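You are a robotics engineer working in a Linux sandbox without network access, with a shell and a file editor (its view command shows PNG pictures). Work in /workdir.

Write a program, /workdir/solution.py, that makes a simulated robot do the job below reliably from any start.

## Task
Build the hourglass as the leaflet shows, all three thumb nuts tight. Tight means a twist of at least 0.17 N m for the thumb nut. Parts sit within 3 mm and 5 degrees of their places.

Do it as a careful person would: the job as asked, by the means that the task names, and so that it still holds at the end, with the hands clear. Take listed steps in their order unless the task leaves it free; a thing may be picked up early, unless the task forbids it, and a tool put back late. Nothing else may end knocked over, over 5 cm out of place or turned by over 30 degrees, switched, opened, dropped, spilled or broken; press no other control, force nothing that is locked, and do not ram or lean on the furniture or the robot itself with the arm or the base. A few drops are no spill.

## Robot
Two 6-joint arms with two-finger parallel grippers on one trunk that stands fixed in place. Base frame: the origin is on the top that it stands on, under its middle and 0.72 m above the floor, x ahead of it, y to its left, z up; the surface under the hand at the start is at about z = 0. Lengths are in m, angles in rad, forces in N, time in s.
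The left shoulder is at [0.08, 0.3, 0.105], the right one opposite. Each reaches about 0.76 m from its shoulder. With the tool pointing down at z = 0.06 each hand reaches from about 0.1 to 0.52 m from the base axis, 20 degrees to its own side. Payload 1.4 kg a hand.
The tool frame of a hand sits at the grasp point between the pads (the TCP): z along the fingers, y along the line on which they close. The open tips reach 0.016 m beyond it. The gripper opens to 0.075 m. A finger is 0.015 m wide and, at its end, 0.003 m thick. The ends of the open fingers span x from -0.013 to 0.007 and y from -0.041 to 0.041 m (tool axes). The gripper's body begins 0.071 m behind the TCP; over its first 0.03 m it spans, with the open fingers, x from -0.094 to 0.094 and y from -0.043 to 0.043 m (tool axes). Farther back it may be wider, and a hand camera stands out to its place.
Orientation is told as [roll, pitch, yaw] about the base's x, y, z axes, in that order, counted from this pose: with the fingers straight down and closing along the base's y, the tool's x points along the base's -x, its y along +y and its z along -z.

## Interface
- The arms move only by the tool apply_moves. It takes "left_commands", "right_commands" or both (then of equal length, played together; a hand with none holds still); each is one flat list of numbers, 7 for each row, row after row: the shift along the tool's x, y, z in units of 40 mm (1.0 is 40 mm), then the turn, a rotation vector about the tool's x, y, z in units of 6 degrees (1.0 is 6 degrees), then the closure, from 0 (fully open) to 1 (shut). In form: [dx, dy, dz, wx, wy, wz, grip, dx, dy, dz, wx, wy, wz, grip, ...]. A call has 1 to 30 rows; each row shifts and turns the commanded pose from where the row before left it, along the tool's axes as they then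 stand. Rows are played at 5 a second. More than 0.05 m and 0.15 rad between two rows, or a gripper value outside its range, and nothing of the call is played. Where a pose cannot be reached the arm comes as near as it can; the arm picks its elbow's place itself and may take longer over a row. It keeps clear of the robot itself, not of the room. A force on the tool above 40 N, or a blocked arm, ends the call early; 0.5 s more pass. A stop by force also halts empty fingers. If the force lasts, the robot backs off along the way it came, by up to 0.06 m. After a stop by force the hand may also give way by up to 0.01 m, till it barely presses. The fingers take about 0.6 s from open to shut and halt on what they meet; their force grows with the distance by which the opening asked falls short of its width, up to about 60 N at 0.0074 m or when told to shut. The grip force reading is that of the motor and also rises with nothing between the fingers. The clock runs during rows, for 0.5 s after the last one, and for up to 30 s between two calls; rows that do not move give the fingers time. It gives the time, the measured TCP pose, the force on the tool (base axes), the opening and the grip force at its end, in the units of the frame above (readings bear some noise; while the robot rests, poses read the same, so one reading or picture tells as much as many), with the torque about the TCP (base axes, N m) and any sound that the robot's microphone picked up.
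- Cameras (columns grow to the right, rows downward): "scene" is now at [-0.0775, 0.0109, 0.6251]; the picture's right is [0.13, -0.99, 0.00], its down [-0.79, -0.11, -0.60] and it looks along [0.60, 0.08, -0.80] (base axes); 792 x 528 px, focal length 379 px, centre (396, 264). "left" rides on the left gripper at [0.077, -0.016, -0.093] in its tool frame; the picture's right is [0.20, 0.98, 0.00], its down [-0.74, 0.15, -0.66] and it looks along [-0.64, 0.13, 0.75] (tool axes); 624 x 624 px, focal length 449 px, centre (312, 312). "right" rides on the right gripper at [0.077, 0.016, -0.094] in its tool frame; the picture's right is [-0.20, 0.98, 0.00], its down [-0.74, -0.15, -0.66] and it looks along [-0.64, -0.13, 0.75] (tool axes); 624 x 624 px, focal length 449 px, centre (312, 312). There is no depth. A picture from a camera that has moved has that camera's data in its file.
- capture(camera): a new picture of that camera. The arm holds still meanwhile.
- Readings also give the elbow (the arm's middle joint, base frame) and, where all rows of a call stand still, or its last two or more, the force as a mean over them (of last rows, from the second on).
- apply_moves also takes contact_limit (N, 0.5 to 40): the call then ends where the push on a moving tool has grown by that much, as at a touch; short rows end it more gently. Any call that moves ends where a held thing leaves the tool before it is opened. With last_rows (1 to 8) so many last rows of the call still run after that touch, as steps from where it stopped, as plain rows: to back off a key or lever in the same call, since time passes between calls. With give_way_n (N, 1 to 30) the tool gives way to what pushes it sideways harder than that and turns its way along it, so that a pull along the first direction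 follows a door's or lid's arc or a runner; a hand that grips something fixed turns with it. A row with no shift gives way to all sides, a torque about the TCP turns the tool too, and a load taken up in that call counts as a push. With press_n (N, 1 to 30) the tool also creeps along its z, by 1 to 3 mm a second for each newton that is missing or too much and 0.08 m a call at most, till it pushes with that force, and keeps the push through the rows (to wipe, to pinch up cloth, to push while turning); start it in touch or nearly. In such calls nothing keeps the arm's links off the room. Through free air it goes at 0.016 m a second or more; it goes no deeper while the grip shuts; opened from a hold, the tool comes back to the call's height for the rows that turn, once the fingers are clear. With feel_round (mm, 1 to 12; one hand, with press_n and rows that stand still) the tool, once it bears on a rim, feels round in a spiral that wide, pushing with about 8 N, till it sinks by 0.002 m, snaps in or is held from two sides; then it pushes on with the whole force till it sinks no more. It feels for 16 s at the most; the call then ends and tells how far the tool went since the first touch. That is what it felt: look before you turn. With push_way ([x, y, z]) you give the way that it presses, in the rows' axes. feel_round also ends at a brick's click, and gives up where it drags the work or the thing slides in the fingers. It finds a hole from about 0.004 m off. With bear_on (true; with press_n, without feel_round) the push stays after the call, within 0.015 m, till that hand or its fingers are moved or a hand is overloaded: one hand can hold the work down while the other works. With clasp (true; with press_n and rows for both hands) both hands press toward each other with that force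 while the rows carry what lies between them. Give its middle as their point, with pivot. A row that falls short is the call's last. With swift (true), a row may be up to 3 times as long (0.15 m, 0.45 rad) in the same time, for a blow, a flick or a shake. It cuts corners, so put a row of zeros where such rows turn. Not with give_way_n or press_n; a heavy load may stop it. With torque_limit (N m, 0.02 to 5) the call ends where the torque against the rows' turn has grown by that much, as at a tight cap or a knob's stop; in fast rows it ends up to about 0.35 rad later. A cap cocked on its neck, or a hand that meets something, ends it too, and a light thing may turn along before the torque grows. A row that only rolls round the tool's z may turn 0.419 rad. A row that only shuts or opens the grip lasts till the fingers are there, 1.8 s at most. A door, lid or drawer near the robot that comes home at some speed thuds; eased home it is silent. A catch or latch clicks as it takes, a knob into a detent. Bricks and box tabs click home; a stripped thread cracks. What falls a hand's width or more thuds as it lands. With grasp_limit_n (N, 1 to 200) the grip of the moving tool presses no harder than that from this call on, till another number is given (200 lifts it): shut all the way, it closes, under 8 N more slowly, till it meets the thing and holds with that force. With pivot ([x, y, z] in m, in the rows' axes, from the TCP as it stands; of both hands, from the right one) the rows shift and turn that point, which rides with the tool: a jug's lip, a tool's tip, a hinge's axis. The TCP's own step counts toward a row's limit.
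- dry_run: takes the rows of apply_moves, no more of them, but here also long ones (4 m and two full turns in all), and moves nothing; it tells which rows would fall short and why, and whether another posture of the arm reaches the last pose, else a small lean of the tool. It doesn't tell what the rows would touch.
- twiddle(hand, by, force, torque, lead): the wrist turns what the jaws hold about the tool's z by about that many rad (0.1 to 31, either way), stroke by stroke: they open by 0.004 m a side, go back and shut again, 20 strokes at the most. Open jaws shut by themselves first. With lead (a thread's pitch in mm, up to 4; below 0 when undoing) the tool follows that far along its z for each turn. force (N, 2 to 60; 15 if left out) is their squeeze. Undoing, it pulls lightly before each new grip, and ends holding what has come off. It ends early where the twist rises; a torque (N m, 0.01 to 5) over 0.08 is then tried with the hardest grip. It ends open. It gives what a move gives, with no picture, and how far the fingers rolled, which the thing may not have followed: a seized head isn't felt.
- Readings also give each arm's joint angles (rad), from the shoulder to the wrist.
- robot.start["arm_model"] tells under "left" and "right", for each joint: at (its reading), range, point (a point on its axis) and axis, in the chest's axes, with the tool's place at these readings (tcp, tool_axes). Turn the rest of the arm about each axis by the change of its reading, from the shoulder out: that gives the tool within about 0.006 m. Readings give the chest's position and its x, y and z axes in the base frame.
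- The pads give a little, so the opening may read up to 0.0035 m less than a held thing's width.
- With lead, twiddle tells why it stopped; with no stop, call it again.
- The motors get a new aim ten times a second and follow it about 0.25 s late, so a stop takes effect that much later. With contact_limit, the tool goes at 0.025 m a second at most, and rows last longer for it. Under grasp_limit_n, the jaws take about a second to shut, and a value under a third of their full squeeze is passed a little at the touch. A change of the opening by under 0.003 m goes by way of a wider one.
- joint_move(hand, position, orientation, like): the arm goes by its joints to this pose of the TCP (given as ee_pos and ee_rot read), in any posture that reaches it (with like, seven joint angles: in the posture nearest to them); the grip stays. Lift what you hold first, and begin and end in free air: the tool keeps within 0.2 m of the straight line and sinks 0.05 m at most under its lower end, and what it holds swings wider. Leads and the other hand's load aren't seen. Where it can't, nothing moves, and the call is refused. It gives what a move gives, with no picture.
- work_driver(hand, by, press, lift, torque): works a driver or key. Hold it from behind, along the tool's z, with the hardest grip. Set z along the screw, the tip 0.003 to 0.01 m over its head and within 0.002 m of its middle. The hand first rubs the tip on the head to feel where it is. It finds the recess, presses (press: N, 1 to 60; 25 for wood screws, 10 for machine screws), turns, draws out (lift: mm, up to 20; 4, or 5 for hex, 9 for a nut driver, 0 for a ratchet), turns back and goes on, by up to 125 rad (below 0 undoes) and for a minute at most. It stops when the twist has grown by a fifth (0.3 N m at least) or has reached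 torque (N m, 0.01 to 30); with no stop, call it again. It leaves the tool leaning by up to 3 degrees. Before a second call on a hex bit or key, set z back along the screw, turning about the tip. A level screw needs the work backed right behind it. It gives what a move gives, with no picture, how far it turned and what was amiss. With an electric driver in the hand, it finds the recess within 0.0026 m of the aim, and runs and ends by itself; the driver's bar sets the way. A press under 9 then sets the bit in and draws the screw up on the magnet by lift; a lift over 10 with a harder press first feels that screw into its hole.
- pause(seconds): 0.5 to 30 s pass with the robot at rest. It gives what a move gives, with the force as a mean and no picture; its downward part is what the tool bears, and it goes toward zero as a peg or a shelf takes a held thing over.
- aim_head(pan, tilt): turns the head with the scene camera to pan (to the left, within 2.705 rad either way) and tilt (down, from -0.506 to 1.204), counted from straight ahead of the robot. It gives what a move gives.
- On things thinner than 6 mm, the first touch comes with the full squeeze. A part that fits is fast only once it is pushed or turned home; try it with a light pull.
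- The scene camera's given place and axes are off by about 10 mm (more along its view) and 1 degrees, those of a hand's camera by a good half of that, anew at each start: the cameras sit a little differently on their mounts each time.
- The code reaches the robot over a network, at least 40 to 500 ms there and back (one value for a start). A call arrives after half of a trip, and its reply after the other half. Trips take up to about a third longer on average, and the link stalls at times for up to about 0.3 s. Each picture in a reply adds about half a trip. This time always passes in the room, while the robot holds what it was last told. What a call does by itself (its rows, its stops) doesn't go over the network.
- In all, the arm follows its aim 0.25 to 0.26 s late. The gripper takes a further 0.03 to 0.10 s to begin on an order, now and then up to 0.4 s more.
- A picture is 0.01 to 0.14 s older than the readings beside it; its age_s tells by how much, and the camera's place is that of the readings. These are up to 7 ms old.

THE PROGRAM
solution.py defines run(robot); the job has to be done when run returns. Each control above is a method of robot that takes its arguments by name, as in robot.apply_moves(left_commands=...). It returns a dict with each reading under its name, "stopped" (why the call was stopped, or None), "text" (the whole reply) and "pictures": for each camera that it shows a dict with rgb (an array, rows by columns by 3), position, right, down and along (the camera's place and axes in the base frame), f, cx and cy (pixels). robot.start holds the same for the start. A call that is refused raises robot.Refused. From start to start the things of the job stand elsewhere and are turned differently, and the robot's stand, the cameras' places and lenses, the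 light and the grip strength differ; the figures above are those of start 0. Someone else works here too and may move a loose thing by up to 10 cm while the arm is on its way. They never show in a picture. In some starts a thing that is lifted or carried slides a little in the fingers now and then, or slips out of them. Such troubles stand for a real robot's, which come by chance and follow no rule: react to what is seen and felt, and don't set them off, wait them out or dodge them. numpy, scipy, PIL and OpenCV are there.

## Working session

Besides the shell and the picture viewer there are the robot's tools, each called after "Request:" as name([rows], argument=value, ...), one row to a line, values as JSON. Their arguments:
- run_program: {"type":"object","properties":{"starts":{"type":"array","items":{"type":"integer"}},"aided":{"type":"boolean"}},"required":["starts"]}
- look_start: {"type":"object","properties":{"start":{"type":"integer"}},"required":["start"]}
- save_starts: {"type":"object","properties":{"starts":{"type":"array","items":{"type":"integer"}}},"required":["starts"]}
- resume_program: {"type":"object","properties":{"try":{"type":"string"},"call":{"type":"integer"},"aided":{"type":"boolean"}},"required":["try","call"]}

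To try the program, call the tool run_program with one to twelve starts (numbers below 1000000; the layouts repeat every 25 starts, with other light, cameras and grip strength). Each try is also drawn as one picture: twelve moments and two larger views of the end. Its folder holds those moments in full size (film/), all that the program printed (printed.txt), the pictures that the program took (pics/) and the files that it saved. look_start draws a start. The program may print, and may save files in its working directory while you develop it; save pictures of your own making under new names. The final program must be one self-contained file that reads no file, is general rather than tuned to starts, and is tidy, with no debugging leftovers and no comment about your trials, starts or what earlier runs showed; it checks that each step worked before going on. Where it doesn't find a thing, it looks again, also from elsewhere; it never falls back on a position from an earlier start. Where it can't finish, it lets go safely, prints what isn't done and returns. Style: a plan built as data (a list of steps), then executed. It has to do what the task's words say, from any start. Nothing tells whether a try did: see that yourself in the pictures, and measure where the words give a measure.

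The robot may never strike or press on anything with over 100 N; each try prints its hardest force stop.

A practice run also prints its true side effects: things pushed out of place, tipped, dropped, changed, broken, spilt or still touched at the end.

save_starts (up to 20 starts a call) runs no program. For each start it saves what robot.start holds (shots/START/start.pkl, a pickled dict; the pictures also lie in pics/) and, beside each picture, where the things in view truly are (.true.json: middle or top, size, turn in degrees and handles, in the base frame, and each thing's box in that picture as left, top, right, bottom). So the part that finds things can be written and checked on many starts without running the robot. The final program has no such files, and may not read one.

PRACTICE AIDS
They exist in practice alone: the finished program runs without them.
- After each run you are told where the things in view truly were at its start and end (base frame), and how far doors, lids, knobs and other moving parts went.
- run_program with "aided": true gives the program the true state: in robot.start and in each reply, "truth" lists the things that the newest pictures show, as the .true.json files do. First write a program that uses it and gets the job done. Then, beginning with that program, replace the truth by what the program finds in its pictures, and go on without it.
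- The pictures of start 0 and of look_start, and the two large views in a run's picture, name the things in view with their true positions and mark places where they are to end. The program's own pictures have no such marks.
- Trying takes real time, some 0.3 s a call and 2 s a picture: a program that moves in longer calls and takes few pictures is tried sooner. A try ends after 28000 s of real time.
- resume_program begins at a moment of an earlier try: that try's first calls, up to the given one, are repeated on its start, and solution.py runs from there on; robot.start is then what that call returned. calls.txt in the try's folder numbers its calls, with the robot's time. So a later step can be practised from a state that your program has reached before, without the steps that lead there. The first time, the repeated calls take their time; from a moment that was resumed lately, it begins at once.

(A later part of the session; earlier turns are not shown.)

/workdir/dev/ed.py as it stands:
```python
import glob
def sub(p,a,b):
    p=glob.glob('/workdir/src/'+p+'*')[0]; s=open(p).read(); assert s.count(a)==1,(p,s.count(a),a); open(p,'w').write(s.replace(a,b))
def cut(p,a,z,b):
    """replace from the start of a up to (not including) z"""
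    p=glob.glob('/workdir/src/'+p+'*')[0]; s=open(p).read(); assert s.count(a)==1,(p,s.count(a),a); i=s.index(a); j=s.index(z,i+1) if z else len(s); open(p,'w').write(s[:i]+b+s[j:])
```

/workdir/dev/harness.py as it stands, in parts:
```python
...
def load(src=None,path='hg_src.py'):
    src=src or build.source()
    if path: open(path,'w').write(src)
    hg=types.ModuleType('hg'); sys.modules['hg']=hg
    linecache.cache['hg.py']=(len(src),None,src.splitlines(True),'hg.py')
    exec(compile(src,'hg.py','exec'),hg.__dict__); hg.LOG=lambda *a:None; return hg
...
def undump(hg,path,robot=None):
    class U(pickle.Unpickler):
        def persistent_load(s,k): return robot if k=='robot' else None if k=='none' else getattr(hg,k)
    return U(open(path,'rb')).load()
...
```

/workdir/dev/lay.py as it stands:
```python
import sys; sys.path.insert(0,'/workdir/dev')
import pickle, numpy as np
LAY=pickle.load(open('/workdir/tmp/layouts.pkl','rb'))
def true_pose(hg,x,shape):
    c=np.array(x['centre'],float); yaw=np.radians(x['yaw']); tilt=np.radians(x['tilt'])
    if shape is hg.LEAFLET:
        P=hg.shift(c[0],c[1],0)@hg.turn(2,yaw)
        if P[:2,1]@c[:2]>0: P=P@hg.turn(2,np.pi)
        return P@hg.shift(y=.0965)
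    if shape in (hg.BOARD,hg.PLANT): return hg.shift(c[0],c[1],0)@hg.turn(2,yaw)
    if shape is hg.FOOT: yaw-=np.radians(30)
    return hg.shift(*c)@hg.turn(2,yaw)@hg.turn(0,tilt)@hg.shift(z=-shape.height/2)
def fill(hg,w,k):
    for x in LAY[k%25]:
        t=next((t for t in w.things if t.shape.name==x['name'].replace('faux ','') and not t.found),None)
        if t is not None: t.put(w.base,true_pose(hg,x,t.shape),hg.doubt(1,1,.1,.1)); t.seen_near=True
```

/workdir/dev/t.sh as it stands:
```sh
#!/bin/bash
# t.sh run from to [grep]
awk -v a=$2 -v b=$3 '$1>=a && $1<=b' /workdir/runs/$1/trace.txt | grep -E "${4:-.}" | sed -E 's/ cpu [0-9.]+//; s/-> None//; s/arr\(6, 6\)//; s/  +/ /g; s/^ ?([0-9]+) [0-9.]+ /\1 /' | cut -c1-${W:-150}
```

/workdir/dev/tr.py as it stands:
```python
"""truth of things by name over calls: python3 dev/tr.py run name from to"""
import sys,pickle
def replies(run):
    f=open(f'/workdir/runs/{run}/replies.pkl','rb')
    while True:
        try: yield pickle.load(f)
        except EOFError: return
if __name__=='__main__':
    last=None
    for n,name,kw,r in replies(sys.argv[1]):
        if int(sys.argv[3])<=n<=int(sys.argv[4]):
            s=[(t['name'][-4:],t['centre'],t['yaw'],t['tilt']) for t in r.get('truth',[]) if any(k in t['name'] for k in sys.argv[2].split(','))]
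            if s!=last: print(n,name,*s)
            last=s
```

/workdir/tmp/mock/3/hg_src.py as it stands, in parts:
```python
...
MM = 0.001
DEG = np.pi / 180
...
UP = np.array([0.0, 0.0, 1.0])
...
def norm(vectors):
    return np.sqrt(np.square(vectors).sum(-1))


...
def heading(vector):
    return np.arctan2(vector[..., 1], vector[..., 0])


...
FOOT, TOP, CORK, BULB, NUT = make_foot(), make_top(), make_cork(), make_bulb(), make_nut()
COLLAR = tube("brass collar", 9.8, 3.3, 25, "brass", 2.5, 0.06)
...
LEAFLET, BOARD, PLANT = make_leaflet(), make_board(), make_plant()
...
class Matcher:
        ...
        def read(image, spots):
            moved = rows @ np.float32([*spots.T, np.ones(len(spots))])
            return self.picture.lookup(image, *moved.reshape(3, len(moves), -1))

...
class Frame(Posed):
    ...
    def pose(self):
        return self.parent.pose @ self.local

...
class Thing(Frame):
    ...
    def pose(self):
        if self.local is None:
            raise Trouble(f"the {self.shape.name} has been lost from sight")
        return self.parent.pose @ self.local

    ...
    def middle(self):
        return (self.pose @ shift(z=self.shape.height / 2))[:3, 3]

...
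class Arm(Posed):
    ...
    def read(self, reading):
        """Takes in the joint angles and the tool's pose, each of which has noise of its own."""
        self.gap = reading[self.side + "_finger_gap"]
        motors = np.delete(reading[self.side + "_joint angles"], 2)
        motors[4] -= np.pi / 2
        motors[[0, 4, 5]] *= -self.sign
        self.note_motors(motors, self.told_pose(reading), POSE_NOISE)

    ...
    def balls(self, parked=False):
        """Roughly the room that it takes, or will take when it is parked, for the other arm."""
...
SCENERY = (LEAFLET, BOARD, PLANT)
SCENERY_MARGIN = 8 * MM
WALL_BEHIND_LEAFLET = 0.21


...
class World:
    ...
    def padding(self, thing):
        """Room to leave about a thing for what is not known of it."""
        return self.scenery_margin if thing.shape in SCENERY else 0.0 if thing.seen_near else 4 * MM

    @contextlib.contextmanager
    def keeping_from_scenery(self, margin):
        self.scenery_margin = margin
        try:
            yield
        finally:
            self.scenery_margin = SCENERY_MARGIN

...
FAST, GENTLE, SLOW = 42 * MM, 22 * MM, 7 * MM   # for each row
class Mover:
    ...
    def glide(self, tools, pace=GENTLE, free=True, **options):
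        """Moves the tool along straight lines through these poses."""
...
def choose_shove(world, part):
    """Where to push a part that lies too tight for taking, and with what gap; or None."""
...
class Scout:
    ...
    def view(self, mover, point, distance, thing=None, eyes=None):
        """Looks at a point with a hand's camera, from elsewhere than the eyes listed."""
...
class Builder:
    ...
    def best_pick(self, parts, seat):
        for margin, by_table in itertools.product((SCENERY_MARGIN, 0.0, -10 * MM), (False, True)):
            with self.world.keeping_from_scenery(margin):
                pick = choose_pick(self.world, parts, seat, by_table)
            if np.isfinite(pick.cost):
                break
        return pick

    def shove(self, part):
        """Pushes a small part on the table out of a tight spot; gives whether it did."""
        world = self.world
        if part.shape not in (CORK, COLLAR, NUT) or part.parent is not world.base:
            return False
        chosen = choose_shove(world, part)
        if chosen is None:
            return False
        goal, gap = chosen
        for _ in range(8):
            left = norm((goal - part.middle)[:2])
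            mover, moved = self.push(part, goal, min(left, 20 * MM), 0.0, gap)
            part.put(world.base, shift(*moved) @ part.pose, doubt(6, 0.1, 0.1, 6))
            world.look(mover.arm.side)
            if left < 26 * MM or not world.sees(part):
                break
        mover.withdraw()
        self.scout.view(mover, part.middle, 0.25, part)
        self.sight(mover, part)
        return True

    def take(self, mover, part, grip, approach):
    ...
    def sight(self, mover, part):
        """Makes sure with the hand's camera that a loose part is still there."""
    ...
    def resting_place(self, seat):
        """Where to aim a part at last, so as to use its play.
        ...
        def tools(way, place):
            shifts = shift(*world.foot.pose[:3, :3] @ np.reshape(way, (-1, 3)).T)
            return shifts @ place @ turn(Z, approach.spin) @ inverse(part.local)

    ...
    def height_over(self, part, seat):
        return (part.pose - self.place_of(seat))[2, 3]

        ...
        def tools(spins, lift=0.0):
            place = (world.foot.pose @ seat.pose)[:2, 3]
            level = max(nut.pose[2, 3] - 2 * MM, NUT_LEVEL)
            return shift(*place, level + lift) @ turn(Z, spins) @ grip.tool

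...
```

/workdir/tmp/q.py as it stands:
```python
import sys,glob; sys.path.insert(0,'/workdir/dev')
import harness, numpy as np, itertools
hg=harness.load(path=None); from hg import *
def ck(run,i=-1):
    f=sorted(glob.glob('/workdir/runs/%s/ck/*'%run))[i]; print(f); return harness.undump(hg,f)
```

```bash
cd /workdir; for s in runs/029_start1*; do echo $s $(date -r $s/solution.py +%H:%M) $(date -r $s/record.pkl +%H:%M) $(tail -1 $s/calls.txt | cut -c1-40); done; for s in runs/027* runs/026* runs/025*; do echo $s $(date -r $s/solution.py +%H:%M) $(date -r $s/printed.txt +%H:%M) $(tail -1 $s/calls.txt | cut -c1-40); done | head -40; cat tmp/m1.txt
```

```text
runs/029_start100 17:17 17:41 723 1274.9 s apply_moves
runs/029_start101 17:17 18:27 1456 2555.8 s apply_moves
runs/029_start102 17:17 18:31 1596 2573.6 s apply_moves
runs/029_start103 17:18 17:32 445 786.6 s apply_moves
runs/029_start104 17:18 17:55 1135 1878.2 s apply_moves
runs/029_start105 17:18 18:27 1544 2577.3 s apply_moves
runs/029_start106 17:17 18:52 1682 3114.5 s apply_moves
runs/029_start107 17:17 17:40 523 1000.9 s apply_moves
runs/029_start108 17:17 17:26 199 434.9 s apply_moves
runs/029_start109 17:17 18:34 1808 3103.2 s apply_moves
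runs/029_start110 17:18 18:32 1399 2788.7 s apply_moves
runs/029_start111 17:17 18:35 1676 2870.0 s apply_moves
runs/027_start26 14:23 14:27 145 209.1 s apply_moves
runs/027_start27 14:23 14:28 149 277.9 s apply_moves
runs/027_start28 14:23 14:28 156 254.3 s apply_moves
runs/027_start30 14:23 14:27 152 223.2 s apply_moves
runs/027_start34 14:23 14:29 189 299.8 s apply_moves
runs/027_start41 14:23 14:28 165 280.6 s apply_moves
runs/027_start47 14:23 14:30 219 380.9 s apply_moves
runs/026_start53 12:49 14:09 1437 2239.7 s apply_moves
runs/026_start54 12:50 14:11 1748 2486.2 s apply_moves
runs/026_start60 12:50 14:10 1539 2416.9 s apply_moves
runs/026_start61 12:50 13:30 778 1152.3 s apply_moves
runs/026_start62 12:50 14:10 1220 2514.3 s apply_moves
runs/026_start64 12:50 14:11 1592 2582.0 s apply_moves
runs/026_start65 12:50 14:10 1465 2410.4 s apply_moves
runs/026_start67 12:50 14:10 1592 2663.0 s apply_moves
runs/026_start70 12:50 13:25 706 1145.8 s apply_moves
runs/026_start72 12:49 14:09 1464 2452.2 s apply_moves
runs/026_start73 12:49 14:09 1402 2309.9 s apply_moves
runs/026_start74 12:49 14:09 1375 2405.1 s apply_moves
runs/025_start7
The hourglass is built.
step 4 calls 176 t 270 cpu 14 retries 0
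date: runs/025_start7/solution.py: No such file or directory
date: runs/025_start7/printed.txt: No such file or directory
tail: cannot open 'runs/025_start7/calls.txt' for reading: No such file or directory
```

```bash
cd /workdir; grep -c . tmp/mock/3/trace.txt; grep "shove\|push \|reconsider\|choose_pick\|MOCK" tmp/mock/3/trace.txt | cut -c1-140 | tail -8; (MOVE="CORK 1 0.645 0.43" timeout 100 python3 dev/mock.py 3 "[0,1,2,3,4]" > tmp/m1.txt 2>&1); cat tmp/m1.txt;  grep "shove\|push \|reconsider\|choose_pick\|MOCK\|search\|PRINT" tmp/mock/3/trace.txt | cut -c1-140 | tail -22; cat runs/028_start56/solution.py
```

```text
296
 152  233.1    MOCK touch finger plant -10.3
 155  235.8   MOCK touch palm plant -2.7
 155  235.8   MOCK touch finger plant -8.1
 155  235.8   MOCK touch finger plant -8.1
 155  235.8   MOCK touch finger plant -5.1
 155  235.8   MOCK touch finger plant -5.1
 155  235.8   MOCK touch finger plant -2.2
 155  235.8   MOCK touch finger plant -2.2
Stopped: no cork ring can be taken as it lies. Not done: put the other cork ring on the bulb.
step 4 calls 431 t 738 cpu 48 retries 3
 354  604.0  choose_pick World [ring] ring True -> <inf > calls 0 cpu 0.3
 354  604.0  choose_pick World [ring] ring False -> <inf > calls 0 cpu 0.0
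 354  604.0  choose_pick World [ring] ring True -> <inf > calls 0 cpu 0.3
 354  604.0  shove ring
 354  604.0 PRINT   no cork ring can be taken as it lies; trying again
 355  605.5  choose_pick World [ring] ring False -> <inf > calls 0 cpu 0.0
 355  605.5  choose_pick World [ring] ring True -> <inf > calls 0 cpu 0.3
 355  605.5  choose_pick World [ring] ring False -> <inf > calls 0 cpu 0.0
 355  605.5  choose_pick World [ring] ring True -> <inf > calls 0 cpu 0.3
 355  605.5  choose_pick World [ring] ring False -> <inf > calls 0 cpu 0.0
 355  605.5  choose_pick World [ring] ring True -> <inf > calls 0 cpu 0.3
 355  605.5  reconsider ring
 363  618.4   search ring
 426  729.4   search ring [0.645 0.43  0.006]
 429  732.9  choose_pick World [ring] ring False -> <inf > calls 0 cpu 0.0
 429  732.9  choose_pick World [ring] ring True -> <inf > calls 0 cpu 0.3
 429  732.9  choose_pick World [ring] ring False -> <inf > calls 0 cpu 0.0
 429  732.9  choose_pick World [ring] ring True -> <inf > calls 0 cpu 0.3
 429  732.9  choose_pick World [ring] ring False -> <inf > calls 0 cpu 0.0
 429  732.9  choose_pick World [ring] ring True -> <inf > calls 0 cpu 0.3
 429  732.9  shove ring
 429  732.9 PRINT Stopped: no cork ring can be taken as it lies. Not done: put the other cork ring on the bulb.
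import sys, os
sys.path.insert(0, '/workdir/dev')
import harness
def run(robot):
    hg = harness.load(); hg.TRIES = 7
    harness.run(robot, hg, minutes=98)
```

```bash
cd /workdir; cat > tmp/e1.py <<'E'
import sys; sys.path.insert(0,'/workdir/dev')
from ed import sub,cut
sub('70','''        """Room to leave about a thing for what is not known of it."""
''','''        """Room to leave about a thing for what is not known of it."""
        if thing.shape is PLANT and self.scenery_margin < 0:   # the leaves fill little of their ball
            return self.scenery_margin * PLANT.balls[:, 3] / (30 * MM)
''')
sub('70','''SCENERY_MARGIN = 8 * MM
''','''SCENERY_MARGIN = 8 * MM
SCENERY_MARGINS = (SCENERY_MARGIN, 0.0, -10 * MM)   # the later ones only where nothing else will do
''')
sub('92','itertools.product((SCENERY_MARGIN, 0.0, -10 * MM), (False, True))','itertools.product(SCENERY_MARGINS, (False, True))')
cut('92','''        """Pushes a small part on the table out''','''        for _ in range(8):
            left = norm((goal - part.middle)''','''        """Pushes a small part on the table out of a tight spot; gives whether it did."""
        if part.shape not in (CORK, COLLAR, NUT) or part.parent is not self.world.base:
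            return False
        for margin in SCENERY_MARGINS:
            with self.world.keeping_from_scenery(margin):
                chosen = choose_shove(self.world, part)
                if chosen is not None:
                    self.push_along_table(part, *chosen)
                    return True
        return False

    def push_along_table(self, part, goal, gap):
        world = self.world
''')
sub('92','''        self.scout.view(mover, part.middle, 0.25, part)
        self.sight(mover, part)
        return True
''','''        self.scout.view(mover, part.middle, 0.25, part)
        self.sight(mover, part)
''')
E
python3 tmp/e1.py; grep -n "padding" src/*.py | cut -c1-140; (MOVE="CORK 1 0.645 0.43" timeout 100 python3 dev/mock.py 3 "[0,1,2,3,4]" > tmp/m1.txt 2>&1); cat tmp/m1.txt;  grep "shove\|push \|reconsider\|choose_pick\|MOCK\|search\|PRINT" tmp/mock/3/trace.txt | cut -c1-140 | tail -22; tail -qn1 tmp/rp110.txt tmp/rp102.txt
```

```text
src/70_world.py:101:    def padding(self, thing):
src/80_room.py:11:def balls_of(shape, pose, padding=0.0):
src/80_room.py:12:    return np.c_[carry(pose, shape.balls[:, :3]), shape.balls[:, 3] + padding]
src/80_room.py:53:        things = {thing: balls_of(thing.shape, thing.pose, world.padding(thing))
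The hourglass is built.
step 4 calls 171 t 262 cpu 16 retries 0
 145  221.9    MOCK touch palm plant -20.0
 145  221.9    MOCK touch finger plant -27.4
 145  221.9    MOCK touch finger plant -23.7
 148  224.6   MOCK touch palm plant -16.0
 148  224.6   MOCK touch finger plant -24.3
 148  224.6   MOCK touch finger plant -23.7
 148  224.6   MOCK touch palm plant -12.2
 148  224.6   MOCK touch finger plant -20.6
 148  224.6   MOCK touch finger plant -21.3
 148  224.6   MOCK touch palm plant -7.9
 148  224.6   MOCK touch finger plant -16.6
 148  224.6   MOCK touch finger plant -18.1
 148  224.6   MOCK touch palm plant -3.8
 148  224.6   MOCK touch finger plant -13.0
 148  224.6   MOCK touch finger plant -15.2
 148  224.6   MOCK touch finger plant -9.0
 148  224.6   MOCK touch finger plant -11.9
 148  224.6   MOCK touch finger plant -4.6
 148  224.6   MOCK touch finger plant -8.5
 148  224.6   MOCK touch finger plant -5.3
 148  224.6   MOCK touch finger plant -2.4
 168  255.7 PRINT The hourglass is built.
step 17 calls 1399 t 2789 cpu 77 retries 3
step 17 calls 1596 t 2574 cpu 85 retries 3
```

```bash
cd /workdir; for r in 102 110 109; do echo == $r; grep -B3 "PRINT   the .* out of reach\|PRINT   there is no free" runs/029_start$r/trace.txt | sed -E 's/ +/ /g' | cut -c1-230; done; grep "tight" runs/029_start102/trace.txt | sed -E 's/ +/ /g' | cut -c1-90 | tail -32
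```

```text
== 102
 410 566.1 TEXT left hand out of reach, approached as far as the arm can: row 1 (row 1: the arm would meet the other arm; short by 0.01 m and 0.017 rad)
 410 566.1 REFUSED joint_move it found no way there; nothing moved
 410 566.1 restart -> None calls 0 cpu 0.0
 410 566.1 PRINT the left arm was stopped: out of reach; trying again
--
 454 627.6 line 1.277 [-1.1 -0.5 -0.2 -0.2 -0.3 0.2]
 455 629.2 TEXT left hand out of reach, approached as far as the arm can: row 2 (row 2: the arm would meet the other arm; short by 0.004 m and 0.0 rad)
 456 629.9 restart -> None calls 1 cpu 0.0
 456 629.9 PRINT the left arm was stopped: out of reach; trying again
== 110
 527 944.1 REFUSED joint_move it found no way there; nothing moved
 527 944.1 restart -> None calls 0 cpu 0.0
 527 944.1 settle P[354.1 58.8 233.9] [0.361 0.062 0.188] arr(6, 6) -> EXC calls 1 cpu 0.0
 527 944.1 PRINT the left arm was stopped: out of reach; trying again
--
 528 945.7 restart -> None calls 0 cpu 0.0
 529 945.7 TEXT left hand would fall short: row 1 (row 1: the arm would meet the other arm; short by 0.005 m and 0.017 rad; no clear posture reaches the last pose from here; it does with the tool turned by [-0.14, -0
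 529 945.7 travel [-0.977 0.27 1.188 1.434 -0.936 -1.269] -> EXC calls 1 cpu 0.1
 529 945.7 PRINT there is no free way for the left arm; trying again
== 109
 754 1196.0 TEXT right hand out of reach, approached as far as the arm can: row 10 (row 10: the arm would meet the other arm; short by 0.006 m and 0.017 rad)
 755 1196.9 restart -> None calls 1 cpu 0.0
 755 1196.9 travel [-1.43 -0.22 1.2 1.5 0. 0. ] -> EXC calls 3 cpu 0.1
 755 1196.9 PRINT the right arm was stopped: out of reach; trying again
1525 2453.7 === step 15 tighten the thumb nut on rod 1
1525 2453.7 tighten nut
1538 2477.4 tight 0.26 0.09 1.064 [ 0.129 -0.902 0.543 -0.158 0.175 0.204]
1541 2484.1 tight 0.33 0.25 1.303 [ 0.207 -1.766 2.162 -0.339 0.173 0.327]
1544 2489.7 tight 0.46 0.54 1.31 [ 0.218 -1.083 0.737 -0.143 0.229 0.482]
1548 2494.7 === step 16 tighten the thumb nut on rod 2
1548 2494.7 tighten nut
1561 2515.3 tight 0.27 0.1 0.6081 [ 0.172 -2.189 2.225 -0.334 0.17 0.22 ]
1564 2522.2 tight 0.38 0.31 -0.01843 [-0.121 -2.14 2.158 -0.289 0.147 0.294]
1568 2526.2 === step 17 tighten the thumb nut on rod 3
1568 2526.2 tighten nut
1585 2555.1 tight 0.3 0.13 -0.1158 [ 0.287 -2.035 3.353 -0.3 0.24 0.348]
1590 2563.2 tight 0.51 0.47 -0.3334 [ 0.405 -1.969 3.224 -0.273 0.259 0.442]
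```

```bash
cd /workdir; cat > tmp/q1.py <<'E'
exec(open('/workdir/tmp/q.py').read())
for f in sorted(glob.glob('/workdir/runs/029_start102/ck/*'))[2:]:
    b,k,n=harness.undump(hg,f); w=b.world; print(n,k,w.foot.middle.round(3)[:2],round(heading(w.foot.pose[:3,0])/DEG,1),end=' | ')
E
python3 tmp/q1.py; cat > solution.py <<'E'
import sys, os
sys.path.insert(0, '/workdir/dev')
import harness
def run(robot):
    hg = harness.load(); hg.TRIES = 5
    harness.run(robot, hg, minutes=40, steps=list(range(12)))
E
rm -rf tmp/src_030; cp -r src tmp/src_030
```

```text
49 2 [0.478 0.143] 43.9 | 57 2 [0.478 0.143] 43.9 | 123 3 [0.478 0.143] 43.9 | 206 4 [0.477 0.141] 43.6 | 248 5 [0.477 0.14 ] 43.5 | 294 6 [0.477 0.14 ] 43.4 | 347 7 [0.477 0.139] 43.4 | 420 7 [0.477 0.139] 43.4 | 466 7 [0.477 0.14 ] 43.4 | 574 8 [0.477 0.139] 43.4 | 651 9 [0.487 0.157] 25.2 | 721 10 [0.487 0.156] 24.9 | 775 11 [0.487 0.156] 24.9 | 845 12 [0.487 0.155] 24.9 | 1117 13 [0.488 0.156] 26.1 | 1323 14 [0.488 0.157] 22.9 | 1525 15 [0.487 0.157] 21.9 | 1548 16 [0.487 0.157] 23.3 | 1568 17 [0.488 0.157] 23.1 | 
```

```bash
cd /workdir; W=140 dev/t.sh 029_start102 574 651 | grep -v "settle\|open_to\|restart" | tail -48
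```

```text
590 bring left column
593 travel [-0.118 0.476 0.855 1.231 0.57 0.693] calls 3
594 look left foot leaf bulb colu ring
596 glide arr(2, 4, 4) 0.011 calls 2
596 enter left column 4.189
596 watch left [0.514 0.174 0.183]
600 travel [0.827 0.365 1.344 0.386 0.036 0.021] calls 4
600 line_up left column 4.189 [0. 0.]
601 look left foot bulb ring colu
602 look right foot bulb ring colu
602 line 5.642 [-4.6 3.1 -0.8 0.1 0.1 -0. ]
610 look left foot bulb ring colu
611 look right foot bulb ring colu
611 line 2.638 [ 2.2 -1.2 -0.6 0.1 0.1 -0. ]
617 look left foot bulb ring colu
618 look right foot bulb ring colu
618 line 2.914 [1.1 2.7 0.2 0.2 0.2 0.1]
622 look left foot bulb ring colu
623 look right foot bulb ring colu
623 line 3.268 [0.9 3.1 0.2 0.1 0.2 0.1]
625 look left foot bulb ring colu
626 look right foot bulb ring colu
626 line 2.479 [0.8 2.3 0.1 0. 0.2 0.1]
630 look left foot bulb ring colu
631 look right foot bulb ring colu
631 line 3.085 [1.2 2.8 0. 0.1 0.2 0.1]
636 look left foot bulb ring colu
637 look right foot bulb ring colu
637 line 2.542 [2.1 1.4 0.2 0. 0.2 0.1]
638 dip [0. 0.] 0.006 0.001074 [ 0.001 0.034 0.005 -0.002 0.005 -0.001]
639 dip [0. 0.] 0.01 0.01093 [-0. 0.022 0.006 -0.006 0.006 -0.001]
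640 look left foot bulb ring colu
641 look right foot bulb ring colu
641 is_on [ 0.53 0.097 130.797] 10.2
641 note_threaded column column
645 travel [-1.43 -0.22 1.2 1.5 0. 0. ] calls 4
647 glide arr(1, 4, 4) 0.011 calls 2
647 release left column
650 withdraw calls 2
650 empty_hands 
650 locate column column
651 look left foot leaf boar bulb colu coll coll ring
651 === step 9 put a column on rod 2
651 clear_doubts column
651 pick_up column
651 clear_doubts column
651 choose_pick World [column,column] column False -> <3.1 left [586. 324. 67.] tilt 45> calls 0
651 take left column Grip <1.4 >
```

```bash
cd /workdir; python3 - <<'E'
import sys; sys.path.insert(0,'/workdir/dev')
from tr import replies
import numpy as np
for n,name,kw,r in replies('029_start102'):
    if 639<=n<=651 and name!='dry_run': print(n,name,len(kw.get('left_commands',[]))//7,r.get('left_ee_pos'),r.get('left_ee_rot'),r.get('left_wrist_force'),r.get('left_finger_gap'),[l[:60] for l in r['text'].split('\n') if 'sound' in l or 'heard' in l])
E
W=140 dev/t.sh 029_start102 574 590 | head -12; python3 -c "
import cv2,numpy as np
cv2.imwrite('tmp/a.png',np.hstack([cv2.resize(cv2.imread('runs/029_start102/ov/%04d.jpg'%n),(480,480)) for n in (640,641,651)]))"
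```

```text
639 apply_moves 4 [0.506, 0.1914, 0.2165] [-0.047, -0.709, -0.943] [-1.7, 0.4, 1.9] 0.015 []
640 capture 0 None None None None []
641 capture 0 None None None None []
643 apply_moves 0 [0.506, 0.1913, 0.2164] [-0.049, -0.709, -0.941] [-1.8, 1.1, 2.3] 0.015 []
645 apply_moves 0 [0.506, 0.1912, 0.2164] [-0.049, -0.709, -0.941] [-1.5, 0.7, 2.7] 0.015 []
647 apply_moves 26 [0.5229, 0.1885, 0.1978] [0.175, -0.892, -1.054] [-2.9, 5.4, 15.3] 0.0151 []
648 apply_moves 1 [0.5157, 0.1925, 0.1382] [0.049, -0.77, -0.953] [1.0, 1.3, 0.2] 0.0279 []
650 apply_moves 10 [0.4685, 0.2474, 0.1526] [0.042, -0.77, -0.955] [2.1, -0.6, 0.1] 0.0279 []
651 capture 0 None None None None []
574 look left foot leaf boar plan bulb colu colu colu coll ring
574 === step 8 put a column on rod 1
574 clear_doubts column
574 pick_up column
574 clear_doubts column
574 choose_pick World [column,column,column] column False -> <4.1 left [533. 295. 67.] tilt 45> calls 0
574 take left column Grip <1.4 >
575 open_to 0.038 calls 1
577 travel [-0.094 0.251 1.545 0.61 -0.31 -0.323] 0.038 calls 3
578 look left boar plan colu colu
580 glide P[527. 293.4 75.8] 0.022 calls 2
581 settle P[527. 293.4 74.3] [0.527 0.293 0.074] -> True calls 1
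```

View /workdir/tmp/a.png

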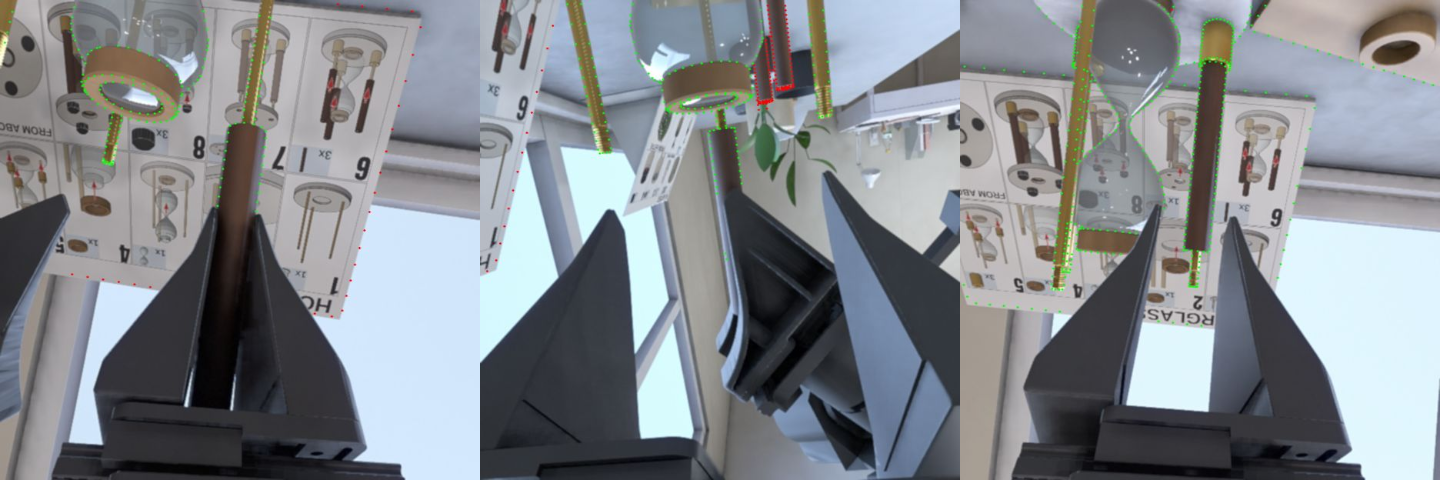

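```bash
cd /workdir; cat > tmp/e1.py <<'E'
import sys; sys.path.insert(0,'/workdir/dev')
from ed import sub,cut
sub('92','''        end, place = approach.way[-1] + UP * MM, self.resting_place(seat)
''','''        end, place = approach.way[-1, 2] + MM, self.resting_place(seat)
''')
sub('92','''        if self.height_over(part, seat) > end[2] + 1.5 * MM:
            mover.glide(tools(end, place), GENTLE / 2, free=False)
''','''        for height in np.arange(end, self.height_over(part, seat) - 1.5 * MM, LOWERING_STAGE)[::-1]:
            mover.glide(tools(UP * height, place), GENTLE / 2, free=False)
            LOG('stage', height, self.height_over(part, seat))
            if self.height_over(part, seat) > height + 10 * MM:
                break   # it binds on the rod, and slides on by itself once it is let go
''')
sub('92','''LINE_UP_GAP = 4.5 * MM
''','''LINE_UP_GAP = 4.5 * MM
LOWERING_STAGE = 25 * MM
''')
E
python3 tmp/e1.py; timeout 200 python3 dev/mock.py 12 "list(range(12))" | tail -3; grep "stage" tmp/mock/12/trace.txt | cut -c1-60 | sed -E 's/ +/ /g' | tr '\n' '|' | cut -c1-900; rm -rf tmp/src_030; cp -r src tmp/src_030
```

```text
The hourglass is built.
step 11 calls 549 t 780 cpu 41 retries 0
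 71 115.9 stage 0.001 0.0007161| 194 282.4 stage 0.001 0.0002163| 230 332.2 stage 0.001 0.001056| 261 372.8 stage 0.1572 0.1566| 263 375.3 stage 0.1322 0.1315| 265 377.6 stage 0.1072 0.1069| 267 379.7 stage 0.08225 0.08164| 269 381.8 stage 0.05725 0.05713| 300 421.2 stage 0.1322 0.1325| 302 423.5 stage 0.1072 0.107| 304 425.6 stage 0.08225 0.08226| 306 427.7 stage 0.05725 0.05737| 337 468.3 stage 0.136 0.1357| 382 533.6 stage 0.126 0.126| 384 535.9 stage 0.101 0.1006| 386 538.2 stage 0.076 0.0759| 388 540.3 stage 0.051 0.05075| 390 542.4 stage 0.026 0.02573| 392 544.5 stage 0.001 0.0004324| 440 616.9 stage 0.126 0.1258| 442 619.2 stage 0.101 0.1009| 444 621.5 stage 0.076 0.07598| 446 623.6 stage 0.051 0.05081| 448 625.7 stage 0.026 0.026| 450 627.8 stage 0.001 0.001232| 491 694.1 stage 0.1214 0.122| 493 696.2 stage 0.09638 0.09663| 541 770.4 stage 0.001 -4.744e-06|
```

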